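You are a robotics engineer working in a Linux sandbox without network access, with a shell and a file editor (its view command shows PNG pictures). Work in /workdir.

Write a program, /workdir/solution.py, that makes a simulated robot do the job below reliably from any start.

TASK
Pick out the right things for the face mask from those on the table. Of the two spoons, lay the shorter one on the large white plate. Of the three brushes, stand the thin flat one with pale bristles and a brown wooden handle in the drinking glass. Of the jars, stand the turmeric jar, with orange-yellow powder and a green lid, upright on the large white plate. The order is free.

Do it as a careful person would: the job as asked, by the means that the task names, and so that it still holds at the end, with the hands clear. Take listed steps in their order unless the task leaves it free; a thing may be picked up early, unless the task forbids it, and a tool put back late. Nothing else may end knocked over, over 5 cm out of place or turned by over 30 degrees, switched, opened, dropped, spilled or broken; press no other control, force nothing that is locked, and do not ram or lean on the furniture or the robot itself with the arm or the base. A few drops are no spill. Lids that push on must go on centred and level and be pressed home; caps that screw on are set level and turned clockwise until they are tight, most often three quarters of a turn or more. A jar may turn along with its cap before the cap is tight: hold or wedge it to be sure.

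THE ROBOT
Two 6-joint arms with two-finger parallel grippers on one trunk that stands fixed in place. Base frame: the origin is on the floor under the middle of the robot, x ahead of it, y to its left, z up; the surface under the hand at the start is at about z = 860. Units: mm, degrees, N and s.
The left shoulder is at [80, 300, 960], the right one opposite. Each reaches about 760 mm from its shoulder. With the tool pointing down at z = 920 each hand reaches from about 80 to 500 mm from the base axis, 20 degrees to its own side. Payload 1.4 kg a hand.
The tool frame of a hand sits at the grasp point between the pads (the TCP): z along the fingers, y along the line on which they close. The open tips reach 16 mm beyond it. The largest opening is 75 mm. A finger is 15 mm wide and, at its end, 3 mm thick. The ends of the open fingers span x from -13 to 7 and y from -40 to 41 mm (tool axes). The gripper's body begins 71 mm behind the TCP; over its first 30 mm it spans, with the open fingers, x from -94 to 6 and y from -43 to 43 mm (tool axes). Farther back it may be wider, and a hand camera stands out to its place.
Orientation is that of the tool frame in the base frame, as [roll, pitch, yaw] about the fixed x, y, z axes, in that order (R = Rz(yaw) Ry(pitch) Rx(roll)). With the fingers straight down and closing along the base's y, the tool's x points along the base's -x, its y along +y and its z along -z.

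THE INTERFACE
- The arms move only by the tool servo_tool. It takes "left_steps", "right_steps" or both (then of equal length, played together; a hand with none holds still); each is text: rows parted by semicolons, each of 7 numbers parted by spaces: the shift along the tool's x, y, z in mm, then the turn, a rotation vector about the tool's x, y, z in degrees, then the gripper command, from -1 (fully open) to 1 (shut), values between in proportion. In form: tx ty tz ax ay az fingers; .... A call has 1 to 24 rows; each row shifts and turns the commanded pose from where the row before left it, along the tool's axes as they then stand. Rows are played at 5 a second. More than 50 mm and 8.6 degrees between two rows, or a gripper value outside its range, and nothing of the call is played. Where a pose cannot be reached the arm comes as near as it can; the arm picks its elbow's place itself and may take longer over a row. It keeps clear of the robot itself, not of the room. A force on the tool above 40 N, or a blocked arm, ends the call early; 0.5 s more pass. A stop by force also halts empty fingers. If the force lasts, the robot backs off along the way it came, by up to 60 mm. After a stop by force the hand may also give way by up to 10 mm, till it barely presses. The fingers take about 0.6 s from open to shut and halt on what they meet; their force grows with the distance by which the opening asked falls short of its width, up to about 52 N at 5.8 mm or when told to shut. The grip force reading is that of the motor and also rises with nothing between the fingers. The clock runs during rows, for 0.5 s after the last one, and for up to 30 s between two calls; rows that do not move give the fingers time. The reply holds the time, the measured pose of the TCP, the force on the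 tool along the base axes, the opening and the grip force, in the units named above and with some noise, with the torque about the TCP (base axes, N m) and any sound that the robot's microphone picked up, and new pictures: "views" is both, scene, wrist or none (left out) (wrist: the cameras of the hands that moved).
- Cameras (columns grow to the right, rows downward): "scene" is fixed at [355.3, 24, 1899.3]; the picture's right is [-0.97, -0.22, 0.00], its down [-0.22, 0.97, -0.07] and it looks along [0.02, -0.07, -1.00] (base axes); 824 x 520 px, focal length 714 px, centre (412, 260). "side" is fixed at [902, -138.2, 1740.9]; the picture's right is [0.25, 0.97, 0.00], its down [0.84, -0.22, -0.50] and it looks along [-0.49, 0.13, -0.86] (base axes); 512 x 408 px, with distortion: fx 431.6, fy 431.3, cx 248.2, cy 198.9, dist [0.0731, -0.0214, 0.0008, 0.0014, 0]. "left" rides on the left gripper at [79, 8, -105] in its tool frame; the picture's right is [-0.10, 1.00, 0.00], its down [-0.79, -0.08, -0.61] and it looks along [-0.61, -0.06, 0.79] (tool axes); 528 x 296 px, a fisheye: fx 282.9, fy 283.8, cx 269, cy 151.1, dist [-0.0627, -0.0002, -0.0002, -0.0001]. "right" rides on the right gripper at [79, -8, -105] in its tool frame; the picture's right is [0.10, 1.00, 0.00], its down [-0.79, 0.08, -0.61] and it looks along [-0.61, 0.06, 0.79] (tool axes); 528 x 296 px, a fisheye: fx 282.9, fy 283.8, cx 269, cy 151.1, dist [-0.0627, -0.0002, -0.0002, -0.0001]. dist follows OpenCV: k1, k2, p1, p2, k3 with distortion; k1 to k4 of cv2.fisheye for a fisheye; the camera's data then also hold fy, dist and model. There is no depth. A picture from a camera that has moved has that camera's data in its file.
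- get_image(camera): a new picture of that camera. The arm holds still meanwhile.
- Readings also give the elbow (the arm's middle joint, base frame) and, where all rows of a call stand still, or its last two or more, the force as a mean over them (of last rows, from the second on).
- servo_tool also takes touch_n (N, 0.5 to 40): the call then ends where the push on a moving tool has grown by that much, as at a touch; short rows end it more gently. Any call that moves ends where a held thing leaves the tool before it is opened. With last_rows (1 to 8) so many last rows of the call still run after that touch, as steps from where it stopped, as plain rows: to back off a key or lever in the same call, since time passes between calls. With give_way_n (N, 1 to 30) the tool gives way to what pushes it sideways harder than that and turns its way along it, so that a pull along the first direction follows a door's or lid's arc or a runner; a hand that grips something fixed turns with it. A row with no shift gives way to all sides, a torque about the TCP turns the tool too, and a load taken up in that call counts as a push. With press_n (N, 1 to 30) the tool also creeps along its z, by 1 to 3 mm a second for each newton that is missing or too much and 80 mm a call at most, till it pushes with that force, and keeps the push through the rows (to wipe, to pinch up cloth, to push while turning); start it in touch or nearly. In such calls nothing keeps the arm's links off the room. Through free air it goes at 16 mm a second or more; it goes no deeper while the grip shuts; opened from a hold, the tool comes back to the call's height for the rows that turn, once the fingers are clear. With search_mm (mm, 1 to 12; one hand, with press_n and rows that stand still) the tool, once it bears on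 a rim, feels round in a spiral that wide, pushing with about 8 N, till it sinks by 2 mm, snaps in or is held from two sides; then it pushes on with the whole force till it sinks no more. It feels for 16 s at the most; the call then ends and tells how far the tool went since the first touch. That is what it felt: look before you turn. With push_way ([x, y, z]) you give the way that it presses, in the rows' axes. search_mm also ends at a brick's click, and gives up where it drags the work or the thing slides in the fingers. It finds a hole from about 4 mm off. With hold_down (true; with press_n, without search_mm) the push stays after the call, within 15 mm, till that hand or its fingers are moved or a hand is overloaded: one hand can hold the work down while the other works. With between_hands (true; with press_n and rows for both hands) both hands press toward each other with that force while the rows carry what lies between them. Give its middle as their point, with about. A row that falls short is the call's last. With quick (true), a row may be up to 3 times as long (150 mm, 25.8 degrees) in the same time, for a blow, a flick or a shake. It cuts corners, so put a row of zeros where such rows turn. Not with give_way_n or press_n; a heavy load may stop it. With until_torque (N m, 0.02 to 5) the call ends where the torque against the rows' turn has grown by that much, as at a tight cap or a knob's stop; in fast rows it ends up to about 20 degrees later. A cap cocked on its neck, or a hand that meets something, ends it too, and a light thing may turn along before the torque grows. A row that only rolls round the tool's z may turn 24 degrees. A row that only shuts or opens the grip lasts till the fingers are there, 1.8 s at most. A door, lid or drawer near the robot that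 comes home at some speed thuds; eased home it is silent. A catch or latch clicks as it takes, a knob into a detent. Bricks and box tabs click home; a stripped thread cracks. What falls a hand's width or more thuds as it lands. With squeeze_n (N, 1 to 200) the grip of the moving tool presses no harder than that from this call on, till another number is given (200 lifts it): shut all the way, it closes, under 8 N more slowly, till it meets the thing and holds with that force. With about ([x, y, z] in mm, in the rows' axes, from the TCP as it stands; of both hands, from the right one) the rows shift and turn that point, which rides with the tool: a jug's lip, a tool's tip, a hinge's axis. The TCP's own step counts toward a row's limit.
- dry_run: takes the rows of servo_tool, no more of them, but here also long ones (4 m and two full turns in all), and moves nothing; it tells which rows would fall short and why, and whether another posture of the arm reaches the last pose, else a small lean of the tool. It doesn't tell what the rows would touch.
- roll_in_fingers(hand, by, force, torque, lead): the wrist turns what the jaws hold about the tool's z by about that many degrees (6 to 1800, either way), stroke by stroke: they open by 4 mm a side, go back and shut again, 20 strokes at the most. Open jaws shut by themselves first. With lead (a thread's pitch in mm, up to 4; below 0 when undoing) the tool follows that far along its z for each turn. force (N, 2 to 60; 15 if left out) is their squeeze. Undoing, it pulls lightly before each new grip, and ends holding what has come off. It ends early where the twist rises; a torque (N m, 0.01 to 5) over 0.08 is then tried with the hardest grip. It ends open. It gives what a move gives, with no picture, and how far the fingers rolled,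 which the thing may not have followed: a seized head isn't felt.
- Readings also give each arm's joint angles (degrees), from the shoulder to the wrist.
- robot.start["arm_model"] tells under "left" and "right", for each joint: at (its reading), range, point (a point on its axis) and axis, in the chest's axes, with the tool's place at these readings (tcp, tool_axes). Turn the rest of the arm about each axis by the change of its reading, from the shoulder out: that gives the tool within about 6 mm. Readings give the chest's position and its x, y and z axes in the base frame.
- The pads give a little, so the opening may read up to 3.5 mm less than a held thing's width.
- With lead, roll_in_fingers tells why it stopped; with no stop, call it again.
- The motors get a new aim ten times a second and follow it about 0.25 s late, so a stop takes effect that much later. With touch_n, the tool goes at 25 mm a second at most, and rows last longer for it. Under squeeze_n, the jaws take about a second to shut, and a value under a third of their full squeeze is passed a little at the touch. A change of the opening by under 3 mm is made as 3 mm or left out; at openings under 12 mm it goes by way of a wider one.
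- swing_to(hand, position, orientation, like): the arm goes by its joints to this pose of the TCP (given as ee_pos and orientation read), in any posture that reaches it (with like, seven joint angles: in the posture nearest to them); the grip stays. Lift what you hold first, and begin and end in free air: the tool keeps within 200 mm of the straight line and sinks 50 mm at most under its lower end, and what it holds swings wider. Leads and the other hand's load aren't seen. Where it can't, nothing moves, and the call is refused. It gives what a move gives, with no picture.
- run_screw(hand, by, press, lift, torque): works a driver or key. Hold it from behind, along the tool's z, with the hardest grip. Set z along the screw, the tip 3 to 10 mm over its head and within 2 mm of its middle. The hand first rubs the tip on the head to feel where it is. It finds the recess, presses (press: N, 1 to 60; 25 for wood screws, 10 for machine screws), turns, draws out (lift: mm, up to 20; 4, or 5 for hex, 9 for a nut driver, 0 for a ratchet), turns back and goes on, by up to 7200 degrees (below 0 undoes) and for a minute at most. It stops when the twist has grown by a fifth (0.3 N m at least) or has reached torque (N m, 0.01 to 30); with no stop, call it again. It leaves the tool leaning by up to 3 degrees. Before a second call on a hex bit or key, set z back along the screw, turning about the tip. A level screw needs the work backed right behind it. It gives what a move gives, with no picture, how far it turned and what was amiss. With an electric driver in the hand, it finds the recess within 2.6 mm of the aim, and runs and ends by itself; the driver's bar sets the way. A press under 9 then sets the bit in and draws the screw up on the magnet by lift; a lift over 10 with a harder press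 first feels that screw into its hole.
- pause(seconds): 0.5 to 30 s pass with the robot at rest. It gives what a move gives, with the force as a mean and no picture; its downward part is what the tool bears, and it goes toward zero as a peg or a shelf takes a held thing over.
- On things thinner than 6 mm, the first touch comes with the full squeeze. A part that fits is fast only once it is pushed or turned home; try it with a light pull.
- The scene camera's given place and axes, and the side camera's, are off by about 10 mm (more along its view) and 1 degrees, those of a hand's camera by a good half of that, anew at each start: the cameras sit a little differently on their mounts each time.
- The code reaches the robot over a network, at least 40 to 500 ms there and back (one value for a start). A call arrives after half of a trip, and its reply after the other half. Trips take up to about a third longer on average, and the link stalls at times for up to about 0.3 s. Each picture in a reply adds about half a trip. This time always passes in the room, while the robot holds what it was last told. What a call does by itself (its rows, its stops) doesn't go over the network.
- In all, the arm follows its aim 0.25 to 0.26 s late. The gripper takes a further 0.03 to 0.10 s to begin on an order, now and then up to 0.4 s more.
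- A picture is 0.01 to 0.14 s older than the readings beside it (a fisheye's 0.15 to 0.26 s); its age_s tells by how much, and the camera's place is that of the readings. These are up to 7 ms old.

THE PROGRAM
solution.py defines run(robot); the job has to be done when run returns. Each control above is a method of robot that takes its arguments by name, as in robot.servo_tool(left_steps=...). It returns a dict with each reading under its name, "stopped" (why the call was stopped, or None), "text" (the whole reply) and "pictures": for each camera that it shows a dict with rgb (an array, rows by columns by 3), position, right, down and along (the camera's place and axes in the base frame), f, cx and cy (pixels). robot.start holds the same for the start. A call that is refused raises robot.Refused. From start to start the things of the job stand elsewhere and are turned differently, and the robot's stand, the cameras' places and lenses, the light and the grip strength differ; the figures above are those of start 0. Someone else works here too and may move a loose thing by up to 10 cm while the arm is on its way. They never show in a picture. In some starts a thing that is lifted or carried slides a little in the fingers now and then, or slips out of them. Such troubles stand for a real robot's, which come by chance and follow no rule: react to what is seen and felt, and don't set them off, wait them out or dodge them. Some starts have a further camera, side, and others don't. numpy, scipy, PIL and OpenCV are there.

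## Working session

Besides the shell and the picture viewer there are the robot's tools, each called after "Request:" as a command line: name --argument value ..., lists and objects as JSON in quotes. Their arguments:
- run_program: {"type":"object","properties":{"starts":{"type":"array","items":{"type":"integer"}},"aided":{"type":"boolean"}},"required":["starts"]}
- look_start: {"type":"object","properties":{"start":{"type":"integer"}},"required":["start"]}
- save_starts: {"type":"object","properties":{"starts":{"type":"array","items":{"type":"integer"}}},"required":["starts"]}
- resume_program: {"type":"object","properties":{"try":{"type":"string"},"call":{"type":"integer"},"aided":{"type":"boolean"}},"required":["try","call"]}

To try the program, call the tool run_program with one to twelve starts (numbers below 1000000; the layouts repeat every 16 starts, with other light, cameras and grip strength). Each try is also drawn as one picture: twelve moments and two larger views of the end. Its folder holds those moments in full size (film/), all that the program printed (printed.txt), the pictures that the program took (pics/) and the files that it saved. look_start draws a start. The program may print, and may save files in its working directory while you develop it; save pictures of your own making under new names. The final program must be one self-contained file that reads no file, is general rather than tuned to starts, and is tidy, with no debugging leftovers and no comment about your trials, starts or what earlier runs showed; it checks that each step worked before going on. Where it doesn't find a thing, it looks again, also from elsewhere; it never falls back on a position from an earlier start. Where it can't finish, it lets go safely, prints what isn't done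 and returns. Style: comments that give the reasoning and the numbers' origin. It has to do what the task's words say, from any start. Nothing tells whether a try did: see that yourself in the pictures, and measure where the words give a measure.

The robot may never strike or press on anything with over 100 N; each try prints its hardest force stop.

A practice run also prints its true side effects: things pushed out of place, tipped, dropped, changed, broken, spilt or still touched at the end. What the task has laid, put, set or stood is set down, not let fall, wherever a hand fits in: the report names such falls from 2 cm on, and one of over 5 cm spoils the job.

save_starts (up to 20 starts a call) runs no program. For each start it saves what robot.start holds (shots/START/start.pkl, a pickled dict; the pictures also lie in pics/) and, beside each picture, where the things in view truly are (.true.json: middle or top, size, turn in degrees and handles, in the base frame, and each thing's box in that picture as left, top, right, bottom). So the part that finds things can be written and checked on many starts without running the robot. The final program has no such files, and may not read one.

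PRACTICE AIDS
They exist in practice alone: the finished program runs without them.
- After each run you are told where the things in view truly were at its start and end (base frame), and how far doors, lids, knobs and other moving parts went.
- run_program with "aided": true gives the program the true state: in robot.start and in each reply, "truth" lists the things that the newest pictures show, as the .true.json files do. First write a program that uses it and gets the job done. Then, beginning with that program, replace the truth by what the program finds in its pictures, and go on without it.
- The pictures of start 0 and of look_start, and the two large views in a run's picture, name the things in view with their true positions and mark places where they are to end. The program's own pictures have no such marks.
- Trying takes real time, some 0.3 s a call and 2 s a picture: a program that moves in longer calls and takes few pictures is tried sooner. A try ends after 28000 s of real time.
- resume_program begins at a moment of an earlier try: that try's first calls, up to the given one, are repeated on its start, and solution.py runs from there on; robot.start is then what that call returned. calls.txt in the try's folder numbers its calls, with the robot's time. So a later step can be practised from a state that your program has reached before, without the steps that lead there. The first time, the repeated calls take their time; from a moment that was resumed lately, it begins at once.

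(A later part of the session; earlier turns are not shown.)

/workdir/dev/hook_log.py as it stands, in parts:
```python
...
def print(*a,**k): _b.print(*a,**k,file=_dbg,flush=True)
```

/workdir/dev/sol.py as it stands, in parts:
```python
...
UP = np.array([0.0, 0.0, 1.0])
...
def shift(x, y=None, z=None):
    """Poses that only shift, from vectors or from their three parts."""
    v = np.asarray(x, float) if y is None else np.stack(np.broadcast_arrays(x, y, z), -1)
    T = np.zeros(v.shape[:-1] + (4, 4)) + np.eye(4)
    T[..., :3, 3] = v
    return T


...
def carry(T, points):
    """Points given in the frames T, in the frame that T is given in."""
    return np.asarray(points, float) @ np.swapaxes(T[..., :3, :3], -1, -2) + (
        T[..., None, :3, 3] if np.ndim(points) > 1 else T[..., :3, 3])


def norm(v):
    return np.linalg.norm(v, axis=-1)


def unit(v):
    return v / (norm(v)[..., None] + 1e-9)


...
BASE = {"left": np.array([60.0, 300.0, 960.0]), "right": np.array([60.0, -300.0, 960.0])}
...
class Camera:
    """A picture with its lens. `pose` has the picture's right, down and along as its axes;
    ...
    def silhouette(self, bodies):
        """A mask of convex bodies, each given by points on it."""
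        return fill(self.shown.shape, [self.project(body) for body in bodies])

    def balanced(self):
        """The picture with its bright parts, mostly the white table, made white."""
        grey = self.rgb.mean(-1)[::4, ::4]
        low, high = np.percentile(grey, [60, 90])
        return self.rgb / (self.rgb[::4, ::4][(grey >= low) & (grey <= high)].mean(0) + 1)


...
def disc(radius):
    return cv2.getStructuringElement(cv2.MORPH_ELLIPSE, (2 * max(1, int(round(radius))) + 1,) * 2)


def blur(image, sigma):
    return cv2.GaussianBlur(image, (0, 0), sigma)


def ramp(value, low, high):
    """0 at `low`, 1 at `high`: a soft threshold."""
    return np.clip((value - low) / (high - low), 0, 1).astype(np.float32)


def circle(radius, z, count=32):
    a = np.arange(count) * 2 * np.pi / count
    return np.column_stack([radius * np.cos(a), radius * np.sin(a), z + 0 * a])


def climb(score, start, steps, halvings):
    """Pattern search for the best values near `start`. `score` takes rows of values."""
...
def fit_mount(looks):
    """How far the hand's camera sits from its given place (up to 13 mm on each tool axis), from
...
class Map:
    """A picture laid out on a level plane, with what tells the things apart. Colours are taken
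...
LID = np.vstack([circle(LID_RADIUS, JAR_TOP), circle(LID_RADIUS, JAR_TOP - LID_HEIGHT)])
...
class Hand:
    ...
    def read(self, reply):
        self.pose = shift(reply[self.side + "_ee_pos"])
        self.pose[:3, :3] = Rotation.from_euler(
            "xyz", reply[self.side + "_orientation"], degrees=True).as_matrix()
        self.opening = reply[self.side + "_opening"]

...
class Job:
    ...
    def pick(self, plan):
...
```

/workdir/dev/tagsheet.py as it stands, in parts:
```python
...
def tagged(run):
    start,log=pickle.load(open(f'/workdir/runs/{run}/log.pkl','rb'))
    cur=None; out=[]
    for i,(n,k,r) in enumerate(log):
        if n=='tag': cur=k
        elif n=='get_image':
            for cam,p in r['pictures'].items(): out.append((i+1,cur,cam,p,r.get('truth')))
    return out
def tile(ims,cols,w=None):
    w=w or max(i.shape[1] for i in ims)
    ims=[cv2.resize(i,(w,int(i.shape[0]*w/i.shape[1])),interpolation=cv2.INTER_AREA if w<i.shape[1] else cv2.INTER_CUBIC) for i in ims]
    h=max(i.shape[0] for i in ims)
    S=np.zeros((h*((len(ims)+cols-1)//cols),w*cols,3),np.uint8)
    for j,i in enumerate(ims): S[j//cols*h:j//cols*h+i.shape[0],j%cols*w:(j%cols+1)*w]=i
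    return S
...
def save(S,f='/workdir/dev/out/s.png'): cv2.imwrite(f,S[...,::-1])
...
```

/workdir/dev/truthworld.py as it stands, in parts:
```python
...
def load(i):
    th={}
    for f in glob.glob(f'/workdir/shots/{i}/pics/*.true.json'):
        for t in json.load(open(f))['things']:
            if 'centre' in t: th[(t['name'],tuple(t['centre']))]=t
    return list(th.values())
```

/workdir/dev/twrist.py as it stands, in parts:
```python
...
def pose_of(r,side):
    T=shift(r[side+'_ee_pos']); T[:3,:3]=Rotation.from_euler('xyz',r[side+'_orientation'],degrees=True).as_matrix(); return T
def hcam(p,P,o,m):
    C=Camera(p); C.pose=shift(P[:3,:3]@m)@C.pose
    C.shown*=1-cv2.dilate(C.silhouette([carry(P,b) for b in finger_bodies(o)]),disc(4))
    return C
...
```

View /workdir/dev/out/s.png

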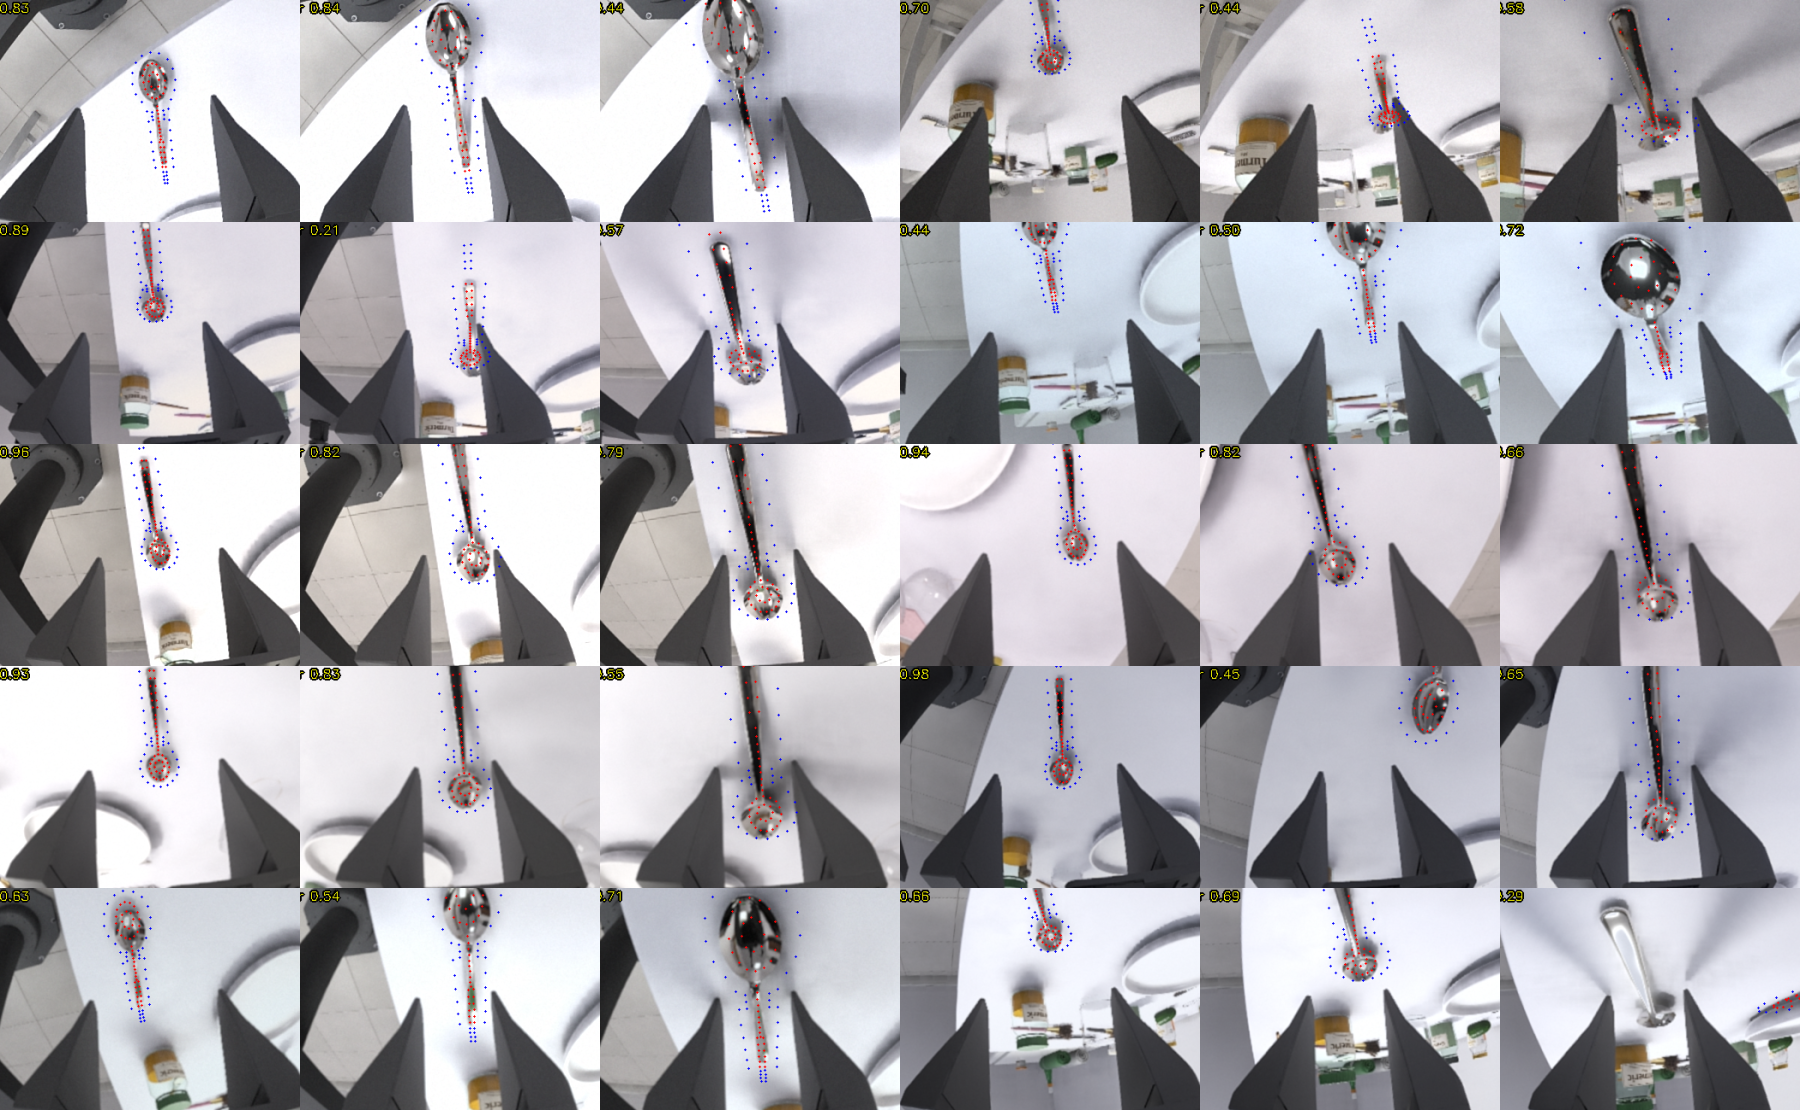

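```bash
cd /workdir/dev; python3 twrist.py '00[67]*' brush; cp out/s.png out/s1.png; python3 twrist.py '00[67]*' jar
```

```text
start0 | f 0.91  -7   1   0    0 | n 0.77 -25  -0   0    0 | a 0.81   1  -0   1    0 0.1s
start1 | f 0.85  -8 -11   0    2 | n 0.86  -9  -6   0    2 | a 0.88   2  -3   5    2 0.1s
start1 | f 0.91 -11   2   0    1 | n 0.78  -5   1   0    2 | a 0.78  -4  -0   2    1 0.1s
start2 | f 0.47  12   4   0    2 | n 0.80   2   5   0    2 | a 0.74  -1   3  -0    2 0.1s
start2 | f 0.62 -51  -8   0 -177 | n 0.61  -5  -6   0    2 | a 0.82  -3  -4  -1    3 0.1s
start3 | f 0.98 -12  -2   0    4 | n 0.86 -11  -3   0    4 | a 0.79  -4  -2   4    4 0.1s
start3 | f 0.92  -6   3   0    5 | n 0.73  -2  -1   0    4 | a 0.77  -1  -3   1    4 0.1s
start4 | f 0.98   3  -7   0    1 | n 0.67   4  -5   0    2 | a 0.73   0  -3   2    2 0.1s
start5 | f 0.85  12  20   0    2 | n 0.67  15  14   0    2 | a 0.89   7   9   4    1 0.1s
start6 | f 0.86  12   2   0   -4 | n 0.78  -0   0   0   -4 | a 0.74   1   1  -2   -4 0.1s
start8 | f 0.88  13   1   0    4 | n 0.81  11   1   0    3 | a 0.87   4  -1   2    2 0.1s
start9 | f 0.93  -7  -1   0    2 | n 0.76  -3  -3   0    2 | a 0.75  -3  -3  -1    2 0.1s
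start9 | f 0.94  -5  -1   0    2 | n 0.60  -1  -4   0    1 | a 0.76  -2  -3  -1    2 0.1s
start0 | f 0.97 -36   3  -6 | n 1.05 -22   1   0 | a 0.62 -14  -2  15 0.2s
start1 | f 0.41 -41   7  -1 | n 1.03 -18   4   4 | a -0.13  62  11  -2 0.1s
start2 | f -1.19-118  26 -10 | n 0.50 -37  16  10 | a 0.74 -97  67 -24 0.1s
start3 | f 0.12 -21  -1  -8 | n 0.42 -11  -5  -3 | a 0.14  15 -10  10 0.1s
start4 | f -0.02 -32  -2 -16 | n -0.05 -32  -0  -9 | a 0.02 -14  -3   5 0.1s
start5 | f 1.10 -29  15   0 | n 1.10 -49  15  -2 | a 1.05-130  55 -17 0.1s
start6 | f 0.70 -13   2   8 | n 0.49 -23  -2  12 | a none 0.0s
start7 | f 0.87 -46   2 -10 | n 1.10 -70  10  -7 | a 0.83 -13   4   8 0.2s
start8 | f 0.77 -36  -1 -14 | n 1.09 -65   2 -13 | a 1.01 -27  -2   7 0.1s
start9 | f 1.03 -27  -6 -19 | n 1.16 -14  -5 -10 | a 0.11 -23  -3  10 0.3s
```

View /workdir/dev/out/s1.png

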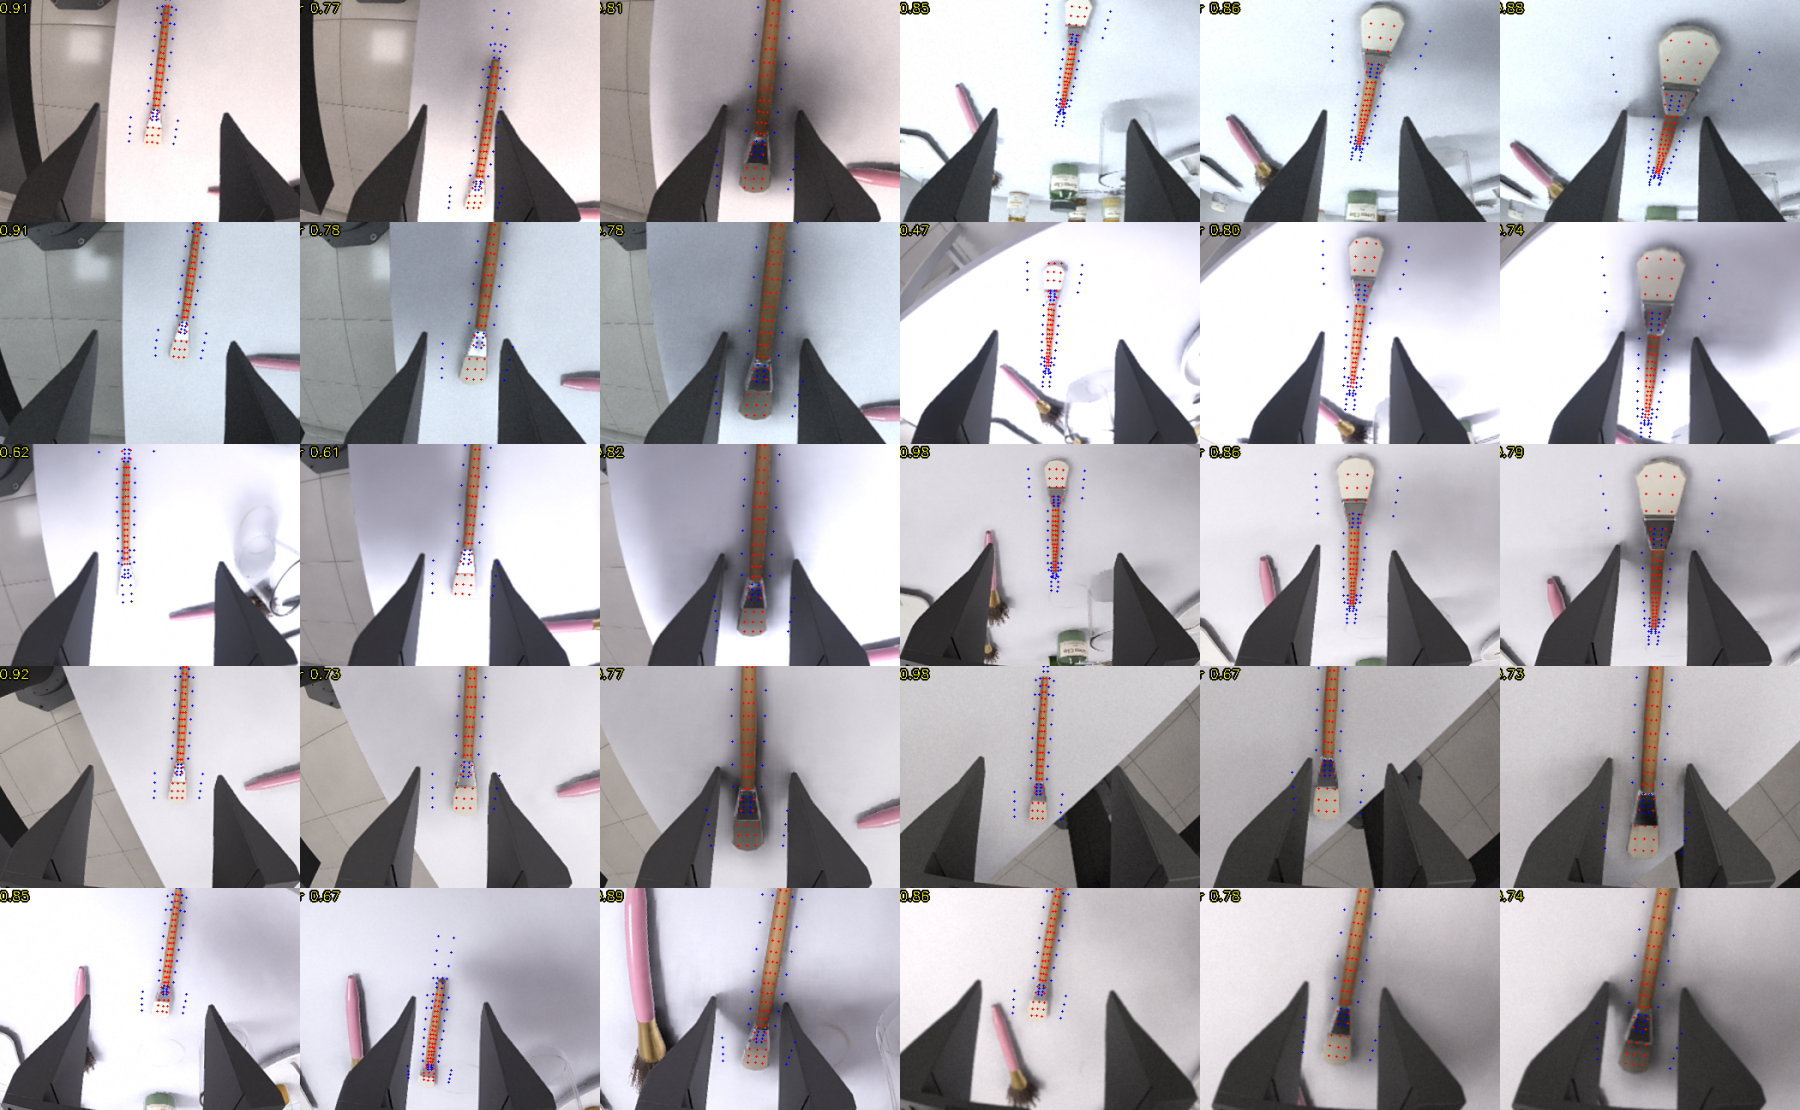

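View /workdir/dev/out/s.png

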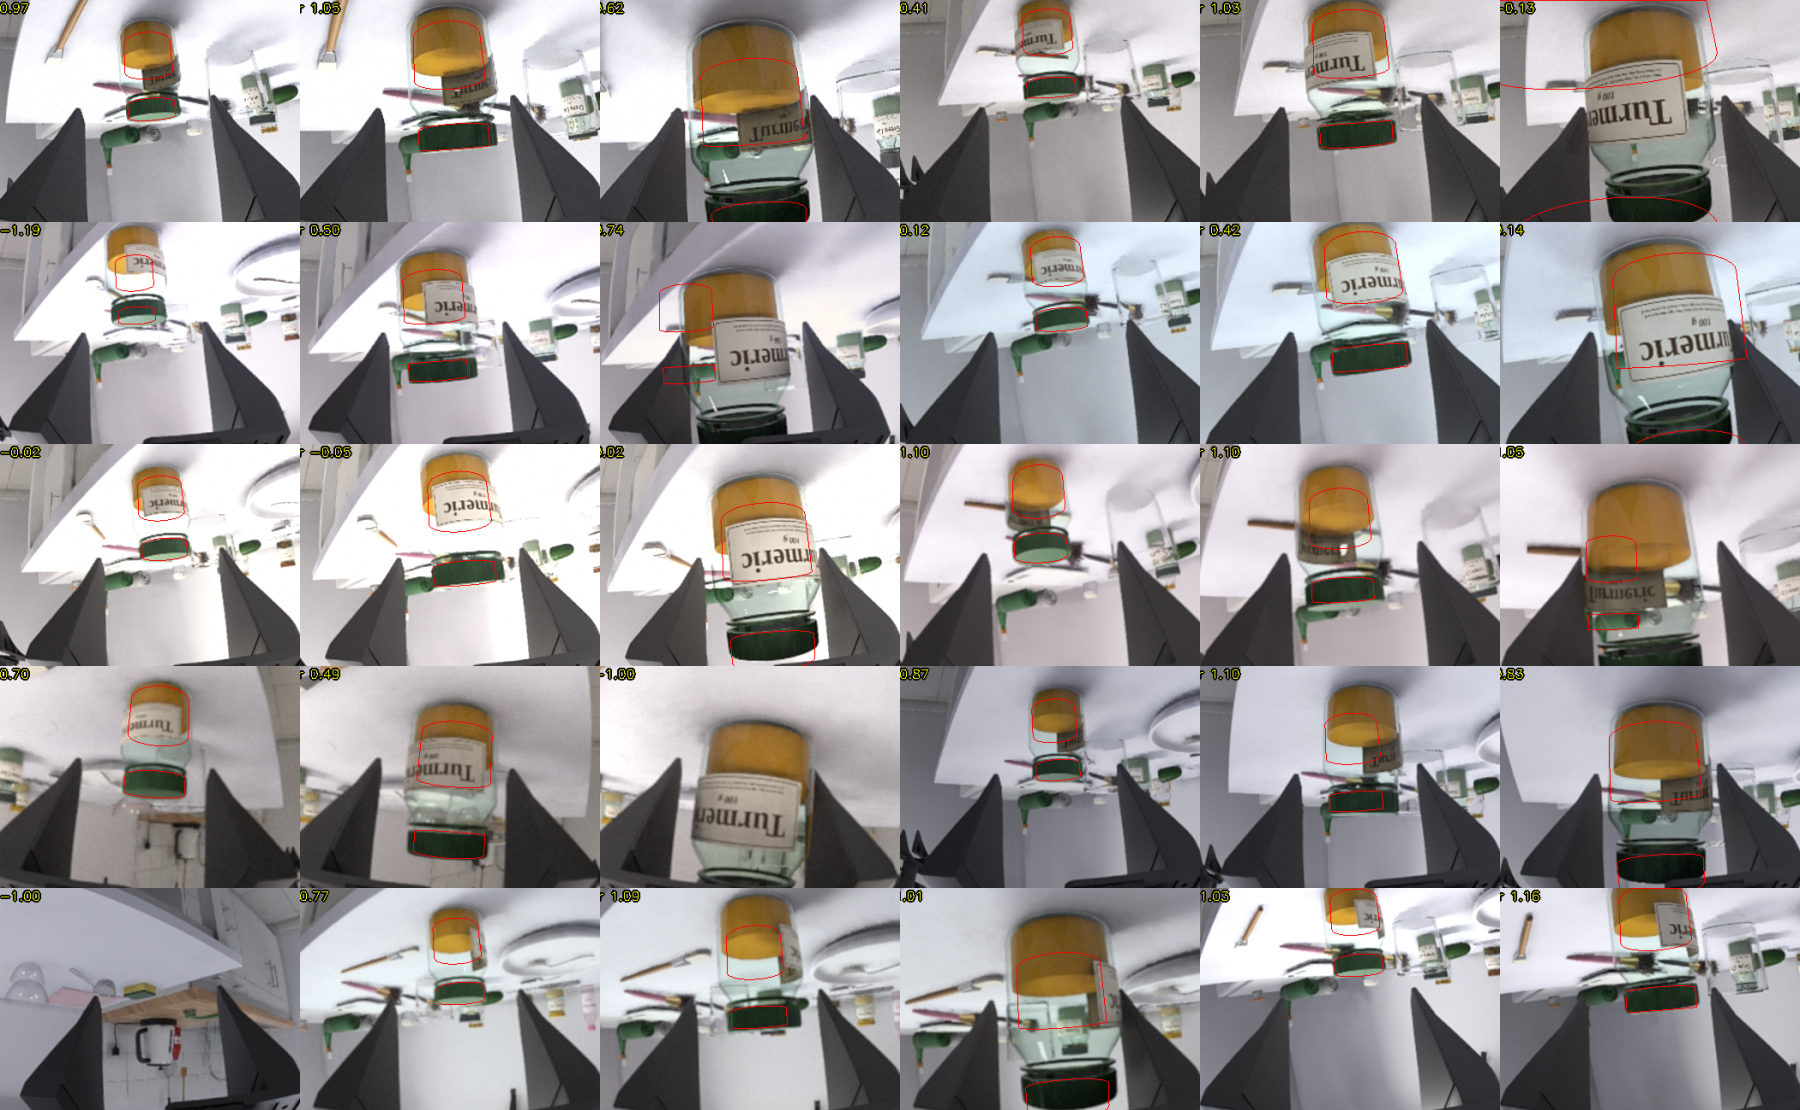

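```bash
cd /workdir/dev; cat > tpow.py <<'E'
from twrist import *
from scipy.optimize import minimize
for run in sorted(glob.glob('/workdir/runs/00[67]*')):
    start,log=pickle.load(open(run+'/log.pkl','rb')); run=run.split('/')[-1]
    mount={side:fit_mount([(Camera(start['pictures'][side]),pose_of(start,side),start[side+'_opening'])]) for side in BASE}
    for i,t,cam,p,tr in tagged(run):
        if cam not in BASE or t['tag'] not in('near',) or t['name']!='jar': continue
        th=[x for x in tr if x['name']=='turmeric jar']
        if not th: continue
        C=hcam(p,t['pose'],t['opening'],mount[cam]); r,g,b=np.moveaxis(C.balanced(),-1,0)
        w=(r-b)/(r+.05); pw=ramp(w,.45,.65)*C.shown*(r>g); lid=ramp((g-np.maximum(r,b))/(g+.05),.1,.2)*C.shown
        c=np.array([*th[0]['centre'][:2],860]); 
        ax=unit((c-C.pose[:3,3])*[1,1,0]); ay=np.cross(UP,ax)
        def sc(rows):
            out=[]
            for y,z,rad,top,lz in rows:
                T=shift(c+y*ay+z*UP)
                full=C.silhouette([carry(T,np.vstack([circle(rad,4),circle(rad,top)]))])>0; band=C.silhouette([carry(T,np.vstack([circle(rad,4),circle(rad,16)]))])>0
                L=C.silhouette([carry(T@shift(0,0,lz),LID)])>0
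                out.append(pw[full].sum()-0.8*(1-pw[band]).sum()-0.2*(1-pw[full]).sum()+(2*lid[L]-1).sum())
            return np.array(out)
        v,q=climb(sc,[0,0,28,30,0],np.array([3,3,2,3,3.]),2)
        T=shift(c+v[0]*ay+v[1]*UP); m=C.silhouette([carry(T,np.vstack([circle(26,6),circle(26,14)]))])>0; L=C.silhouette([carry(T@shift(0,0,v[4]),LID)])>0
        print(run,v,'dist %.0f'%norm(c+[0,0,20]-C.pose[:3,3]),'warm',np.percentile(w[m],[5,50]).round(2)*100,'gs',np.percentile(((g-b)/(r-b+1e-6))[m],[5,50,95])*100,'lid',np.percentile(((g-np.maximum(r,b))/(g+.05))[L],[10,30,50,80])*100)
E
python3 tpow.py
```

```text
006_start0 [-1.5  0.  20.5 39.8  2.2] dist 180 warm [27. 61.] gs [54.3 61.7 66.1] lid [ 7.4 20.  22.7 26.3]Traceback (most recent call last):
  File "/workdir/dev/tpow.py", line 24, in <module>
    print(run,v,'dist %.0f'%norm(c+[0,0,20]-C.pose[:3,3]),'warm',np.percentile(w[m],[5,50]).round(2)*100,'gs',np.percentile(((g-b)/(r-b+1e-6))[m],[5,50,95])*100,'lid',np.percentile(((g-np.maximum(r,b))/(g+.05))[L],[10,30,50,80])*100)
                                                                 ~~~~~~~~~~~~~^^^^^^^^^^^^^
    return _quantile_unchecked(
        a, q, axis, out, overwrite_input, method, keepdims, weights)
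    return _ureduce(a,
                    func=_quantile_ureduce_func,
    ...<5 lines>...
                    overwrite_input=overwrite_input,
                    method=method)
    r = func(a, **kwargs)
    result = _quantile(arr,
                       quantiles=q,
    ...<2 lines>...
                       out=out,
                       weights=wgt)
    slices_having_nans = np.isnan(arr[-1, ...])
                                  ~~~^^^^^^^^^
IndexError: index -1 is out of bounds for axis 0 with size 0
```

```bash
cd /workdir/dev; cat > tpow2.py <<'E'
from twrist import *
ims=[]
for run in sorted(glob.glob('/workdir/runs/00[67]*')):
    start,log=pickle.load(open(run+'/log.pkl','rb')); run=run.split('/')[-1]
    for i,t,cam,p,tr in tagged(run):
        if cam not in BASE or t['tag'] not in('near',) or t['name']!='jar': continue
        C=Camera(p); r,g,b=np.moveaxis(C.balanced(),-1,0)
        w=(r-b)/(r+.05); l=(g-np.maximum(r,b))/(g+.05)
        f=np.stack([ramp(w,0,1),ramp(l,0,.5),0*w],-1)*255
        ims+= [C.rgb.astype(np.uint8)[:230,130:400],f.astype(np.uint8)[:230,130:400]]
        print(run,np.percentile(w[:150,180:350],[80,90,97]).round(2)*100,np.percentile(l[:220,180:350],[95,98,99.5])*100)
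        break
save(tile(ims,6,300))
E
python3 tpow2.py
```

```text
006_start0 [50. 64. 70.] [22.3 26.2 28.8]
006_start1 [14. 54. 64.] [23.4 27.1 30.5]
007_start2 [ 9. 49. 65.] [16.8 21.1 23.3]
007_start3 [12. 53. 69.] [23.4 25.7 28.3]
007_start4 [11. 36. 67.] [20.4 23.7 26.3]
007_start5 [51. 65. 70.] [23.4 26.3 28.8]
007_start6 [14. 53. 66.] [22.2 29.1 32.3]
007_start7 [29. 63. 69.] [18.7 25.5 27.2]
007_start8 [30. 69. 72.] [20.9 27.2 30.3]
007_start9 [11. 59. 72.] [24.3 30.  32.9]
```

View /workdir/dev/out/s.png

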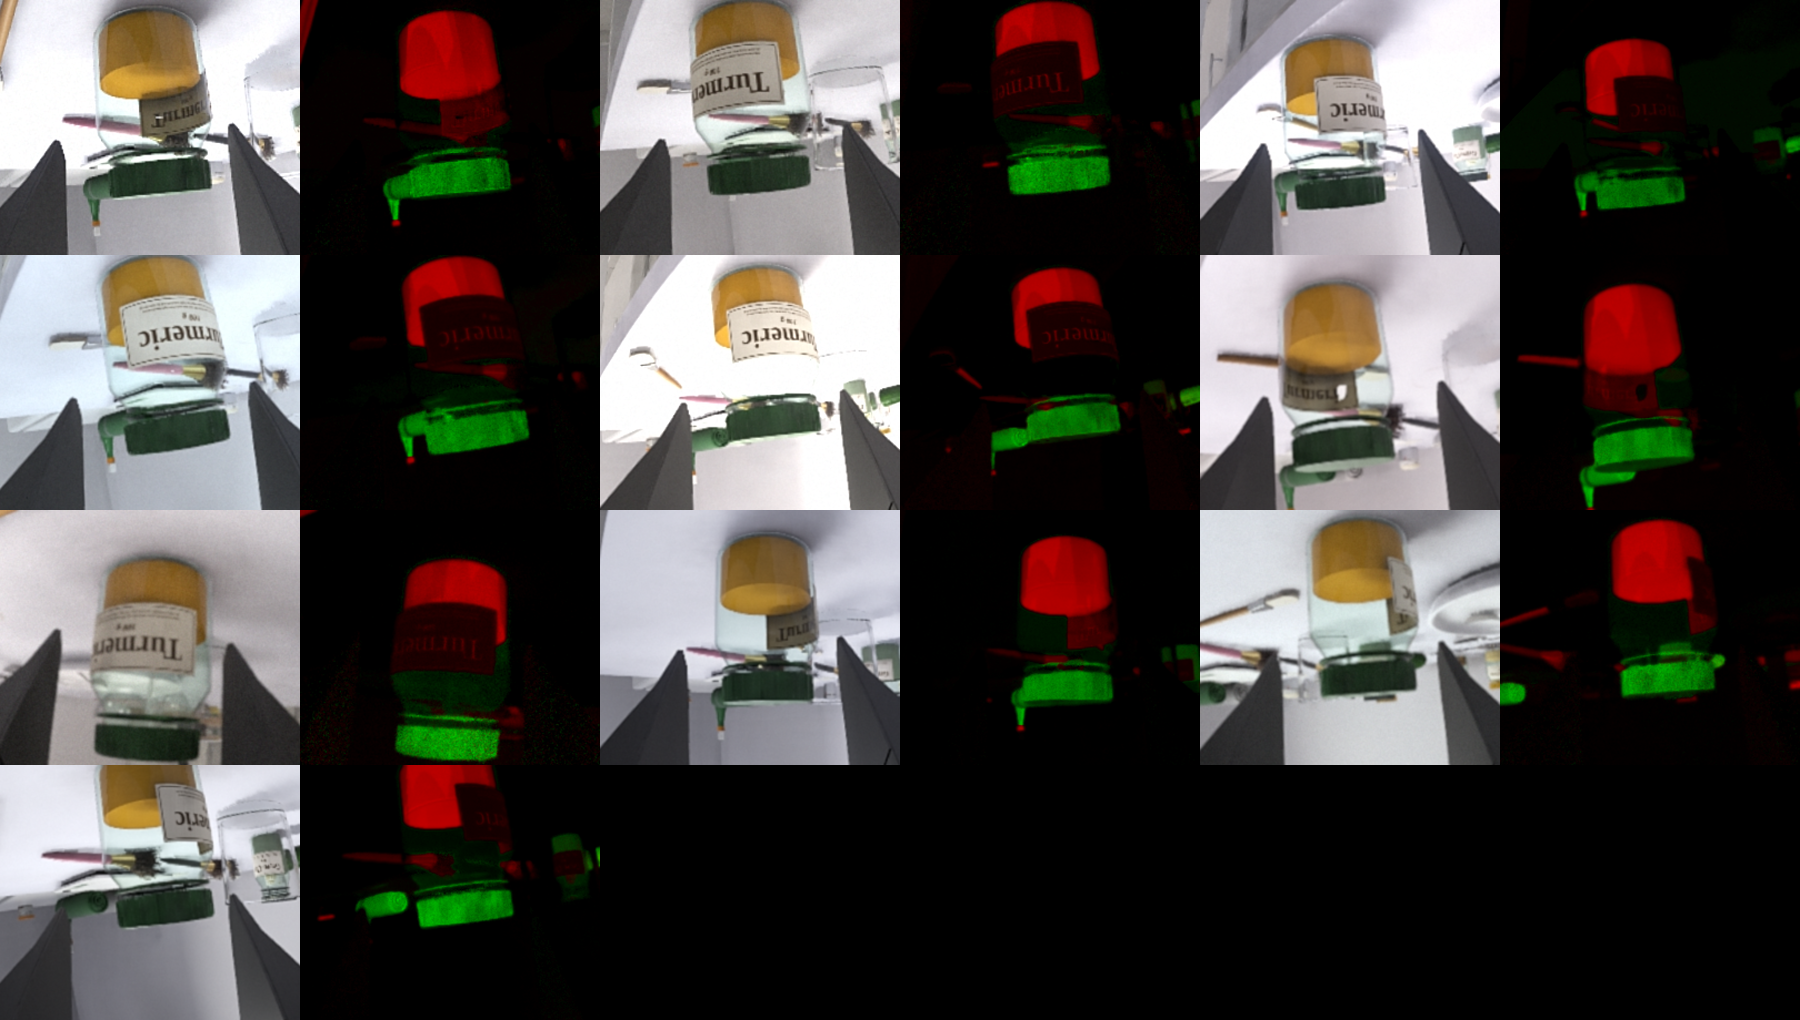

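```bash
cd /workdir/dev; sed -i 's/ramp(w,.45,.65)/ramp(w,.28,.44)/; s/(g+.05),.1,.2)/(g+.05),.08,.16)/' tpow.py
python3 - <<'E'
s=open('tpow.py').read()
s=s[:s.index("        T=shift(c+v[0]")]+"        print(run,v,'dist %.0f'%norm(c+[0,0,20]-C.pose[:3,3]))\n"
s=s.replace("for y,z,rad,top,lz in rows:","for y,z,x,rad,top in rows:").replace("T=shift(c+y*ay+z*UP)","T=shift(c+y*ay+z*UP+x*ax); lz=0").replace("[0,0,28,30,0],np.array([3,3,2,3,3.])","[0,0,0,28,30],np.array([3,3,4,2,3.])").replace("in('near',)","in('near','far')")
open('tpow.py','w').write(s)
E
python3 tpow.py
```

```text
006_start0 [ 0.  -0.8  7.  26.5 35.2] dist 257
006_start0 [ 1.5  1.5  3.  26.5 36. ] dist 180
006_start1 [-5.2  5.2  5.  24.5 22.5] dist 247
006_start1 [-3.8  3.   5.  25.5 35.2] dist 172
007_start2 [-13.5   8.2  12.   25.   36.8] dist 255
007_start2 [-11.2   7.5   7.   25.   37.5] dist 193
007_start3 [-1.5 -3.8 -8.  20.  12. ] dist 251
007_start3 [ -0.8  -3.8 -26.   21.   24. ] dist 174
007_start4 [  1.5 -12.    2.   23.   11.2] dist 271
007_start4 [ 1.5 -8.2 -1.  23.  12. ] dist 193
007_start5 [-15.    6.   11.   26.5  37.5] dist 245
007_start5 [-12.    4.5   9.   27.   37.5] dist 182
007_start6 [-3.   9.8 -2.  22.5 11.2] dist 226
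007_start6 [ 0.   8.2  1.  24.5 16.5] dist 171
007_start7 [ 1.5 -4.5 16.  27.  36.8] dist 270
007_start7 [ 1.5  0.  11.  27.  36. ] dist 191
007_start7 [ 0.  0.  0. 28. 30.] dist 20818
007_start8 [  0.8 -10.5   8.   26.5  34.5] dist 260
007_start8 [ 3.  -9.  10.  27.  35.2] dist 184
007_start9 [  3.  -14.2 -11.   24.5  39. ] dist 259
007_start9 [  0.8 -10.5 -20.   22.5  42. ] dist 183
```

```bash
cd /workdir/dev
cat > tclut.py <<'E'
from twrist import *
ims=[]
for run in ['006_start0','006_start1','007_start3','007_start4','007_start5','007_start8']:
    k=0
    for i,t,cam,p,tr in tagged(run):
        if t['tag']!='survey' or cam!='scene': continue
        k+=1
        if k!=2: continue
        M=Map(Camera(p),(200,-620),(900,620),1.5)
        shade=np.log(M.rgb.mean(-1)); g=np.hypot(*np.gradient(blur(shade,1.0)))/1.5*cv2.erode(M.valid,disc(4))
        f=np.stack([ramp(M.bulky,0,.6)*M.valid,ramp(g,0.005,0.03),M.solid],-1)*255
        ims+=[np.rot90(M.rgb.clip(0,255).astype(np.uint8)),np.rot90(f.astype(np.uint8))]
save(tile([np.ascontiguousarray(i) for i in ims],4,500))
E
python3 tclut.py
```

```text
(no output)
```

View /workdir/dev/out/s.png

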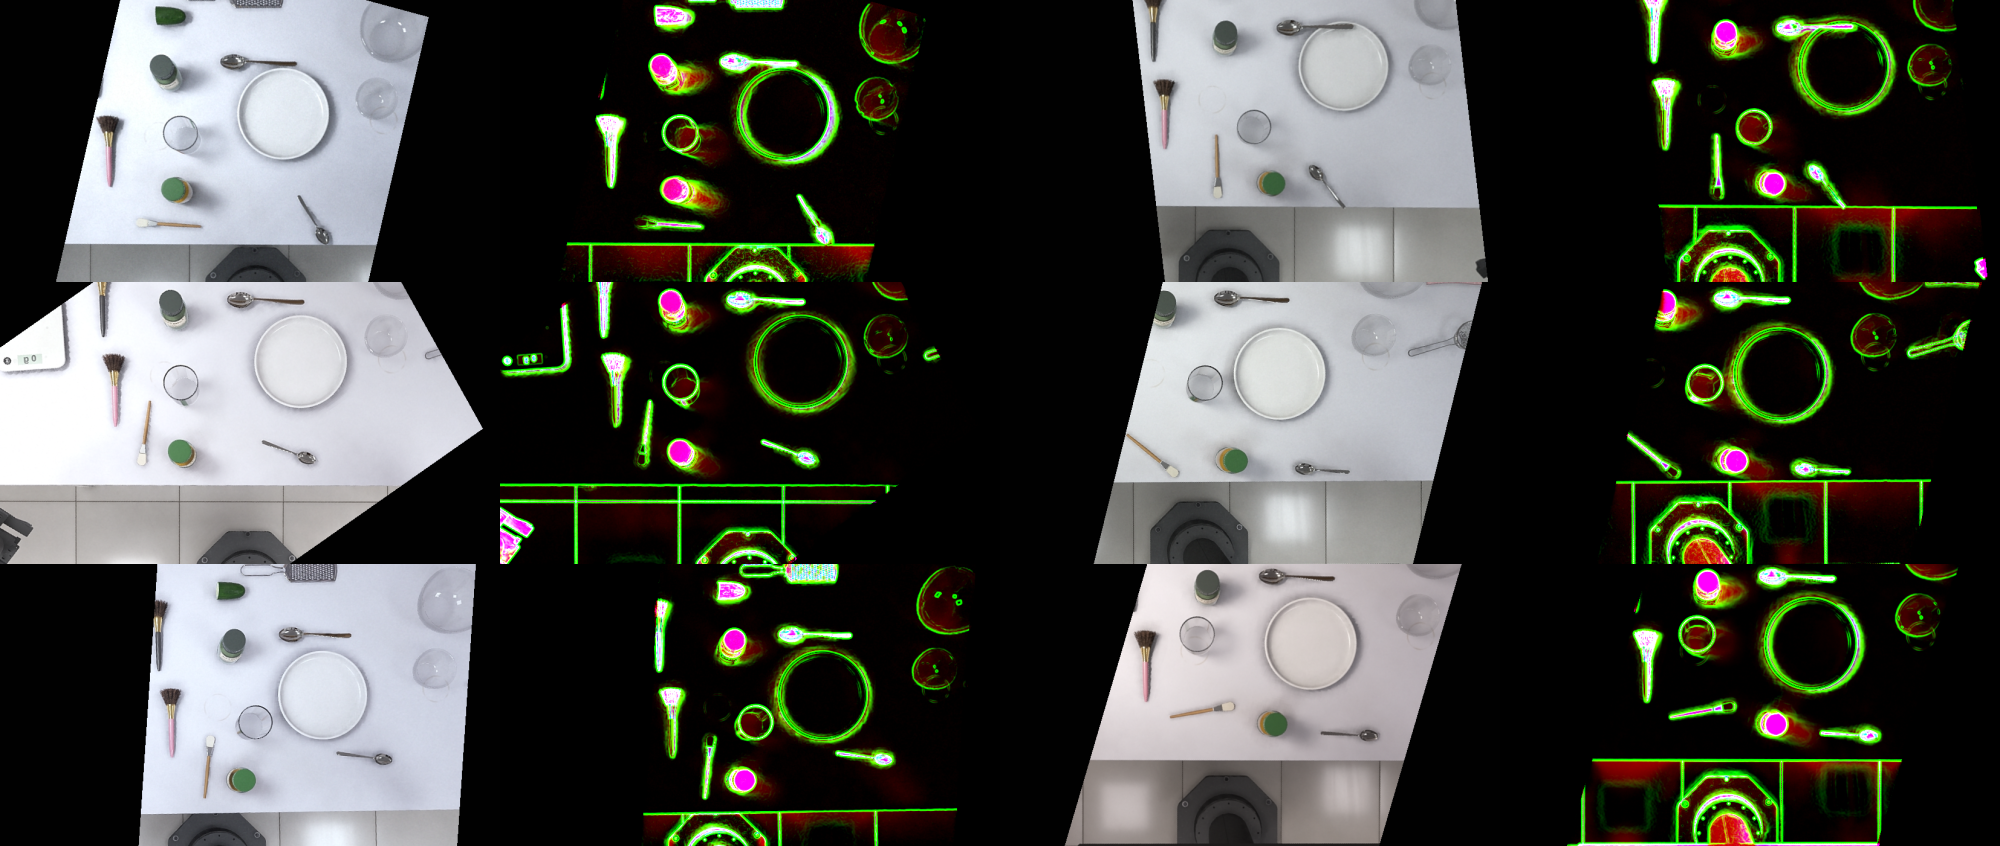

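```bash
cd /workdir/dev; for s in 3 7 9; do echo == $s; grep -n -B7 -A2 SETBACK ../runs/007_start$s/dbg.txt | cut -c1-150 | head -40; done
```

```text
== 3
40-  177 near brush true [478.0, -271.0, 864.0] -109.0 0 [859.0, 869.0] expected [ 478. -271.  865.] -109 open 42.2
41-touch True [ 1.4 -0.3  1.4]
42-  186 at brush true [478.0, -271.0, 864.0] -109.0 0 [859.0, 869.0] expected [ 478. -271.  865.] -109 open 41.8
43-grip brush 9.5
44-  189 held brush true [491.0, -275.0, 864.0] -112.0 1 [859.0, 869.0] expected [ 478. -271.  865.] -109 open 9.5
45-  194 lifted brush true [478.0, -275.0, 896.0] -114.0 3 [888.0, 905.0] expected [ 478. -271.  865.] -109 open 5.4
46-   [call 195 ['heard: thud'] ]
47:SETBACK stopped in row 23 (right hand): the held thing left the tool; the commanded pose is now the measured one
48-  198 setback brush true [734.0, -199.0, 864.0] 44.0 0 [859.0, 869.0] expected [0. 0. 5.] 0 open 0.0
== 7
14-  64 far jar true [444.0, 89.0, 906.0] 92.0 0 [860.0, 953.0] expected [444.  89. 906.] 92 open 74.7
15-  68 near jar true [444.0, 89.0, 906.0] 92.0 0 [860.0, 953.0] expected [444.  89. 906.] 92 open 74.7
16-  71 at jar true [444.0, 89.0, 906.0] 92.0 0 [860.0, 953.0] expected [444.  89. 906.] 92 open 74.7
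17-grip jar 61.8
18-  74 held jar true [445.0, 88.0, 907.0] 91.0 1 [860.0, 954.0] expected [444.  89. 906.] 92 open 61.8
19-  80 lifted jar true [432.0, 88.0, 942.0] 91.0 4 [893.0, 990.0] expected [444.  89. 906.] 92 open 61.8
20-arrived [-13.8  -2.2  -1.2] slack 60.793220715306006 62.69529297909065
21:SETBACK the jar has slipped out
22-  86 setback jar true [634.0, 194.0, 914.0] 131.0 3 [865.0, 962.0] expected [ 0.  0. 46.] 0 open 51.6
23-   [call 93 ['heard: crash, thud'] ]
24-  96 far jar true [8147.0, -18844.0, -59954.0] -157.0 9 [-60005.0, -59903.0] expected [252. 506. 988.] -176 open 75.0
25:SETBACK stopped in row 18 (left hand): the force on the tool passed its limit at 40 N (the readings are from after the stop); the commanded pose is
26-  100 setback jar true [8147.0, -18844.0, -59954.0] -157.0 9 [-60005.0, -59903.0] expected [ 0.  0. 46.] 0 open 75.0
== 9
1-  14 far spoon true [462.0, 135.0, 867.0] -61.0 0 [860.0, 874.0] expected [462. 135. 865.] -61 open 75.1
2-  18 near spoon true [462.0, 135.0, 867.0] -61.0 0 [860.0, 874.0] expected [462. 135. 865.] -61 open 41.9
3-touch True [ 0.2 -1.6 -2.5]
4-  28 at spoon true [462.0, 135.0, 867.0] -61.0 0 [860.0, 874.0] expected [462. 135. 865.] -61 open 42.1
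5-grip spoon 4.3
6-  31 held spoon true [461.0, 130.0, 868.0] -60.0 33 [854.0, 882.0] expected [462. 135. 865.] -61 open 4.3
7-  36 lifted spoon true [448.0, 134.0, 899.0] -60.0 33 [884.0, 914.0] expected [462. 135. 865.] -61 open 4.3
8:SETBACK stopped in row 6 (left hand): the held thing left the tool; the commanded pose is now the measured one
9-  40 setback spoon true [475.0, 174.0, 867.0] -58.0 5 [859.0, 875.0] expected [0. 0. 5.] 0 open 0.0
10-  50 far spoon true [475.0, 174.0, 867.0] -58.0 5 [859.0, 875.0] expected [475. 174. 865.] -58 open 75.1
--
35-  162 far brush true [449.0, -232.0, 864.0] -83.0 0 [859.0, 869.0] expected [ 449. -232.  865.] -83 open 75.1
36-  166 near brush true [449.0, -232.0, 864.0] -83.0 0 [859.0, 869.0] expected [ 449. -232.  865.] -83 open 41.9
37-touch True [-0.5  0.  -1. ]
38-  175 at brush true [449.0, -232.0, 864.0] -83.0 0 [859.0, 869.0] expected [ 449. -232.  865.] -83 open 41.9
39-grip brush 9.7
40-  178 held brush true [449.0, -231.0, 864.0] -84.0 1 [859.0, 869.0] expected [ 449. -232.  865.] -83 open 9.7
41-  183 lifted brush true [425.0, -237.0, 868.0] -88.0 110 [851.0, 885.0] expected [ 449. -232.  865.] -83 open 10.4
42:SETBACK stopped in row 1 (right hand): the held thing left the tool; the commanded pose is now the measured one
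43-  187 setback brush true [413.0, -237.0, 864.0] -91.0 180 [859.0, 869.0] expected [0. 0. 5.] 0 open 0.0
44-  197 far brush true [413.0, -237.0, 864.0] -91.0 180 [859.0, 869.0] expected [ 413. -237.  865.] -91 open 75.1
--
46-touch True [ 0.4  0.3 -0.8]
47-  211 at brush true [413.0, -237.0, 864.0] -91.0 180 [859.0, 869.0] expected [ 413. -237.  865.] -91 open 41.9
48-grip brush 9.5
49-  214 held brush true [414.0, -236.0, 864.0] -92.0 179 [859.0, 869.0] expected [ 413. -237.  865.] -91 open 9.5
50-  219 lifted brush true [404.0, -236.0, 899.0] -93.0 177 [895.0, 904.0] expected [ 413. -237.  865.] -91 open 9.4
51-arrived [ 2.1 -0.  -4.9] slack 51.118447212103604 96.69130202633164
52-  225 above brush true [681.0, -100.0, 1047.0] 5.0 102 [967.0, 1127.0] expected [ 681.6 -100.6 1053.5] 15 open 8.5
53:SETBACK stopped in row 3 (right hand): the held thing left the tool; the commanded pose is now the measured one
54-  230 setback brush true [685.0, -90.0, 938.0] 26.0 61 [868.0, 1008.0] expected [0. 0. 5.] 0 open 0.0
```

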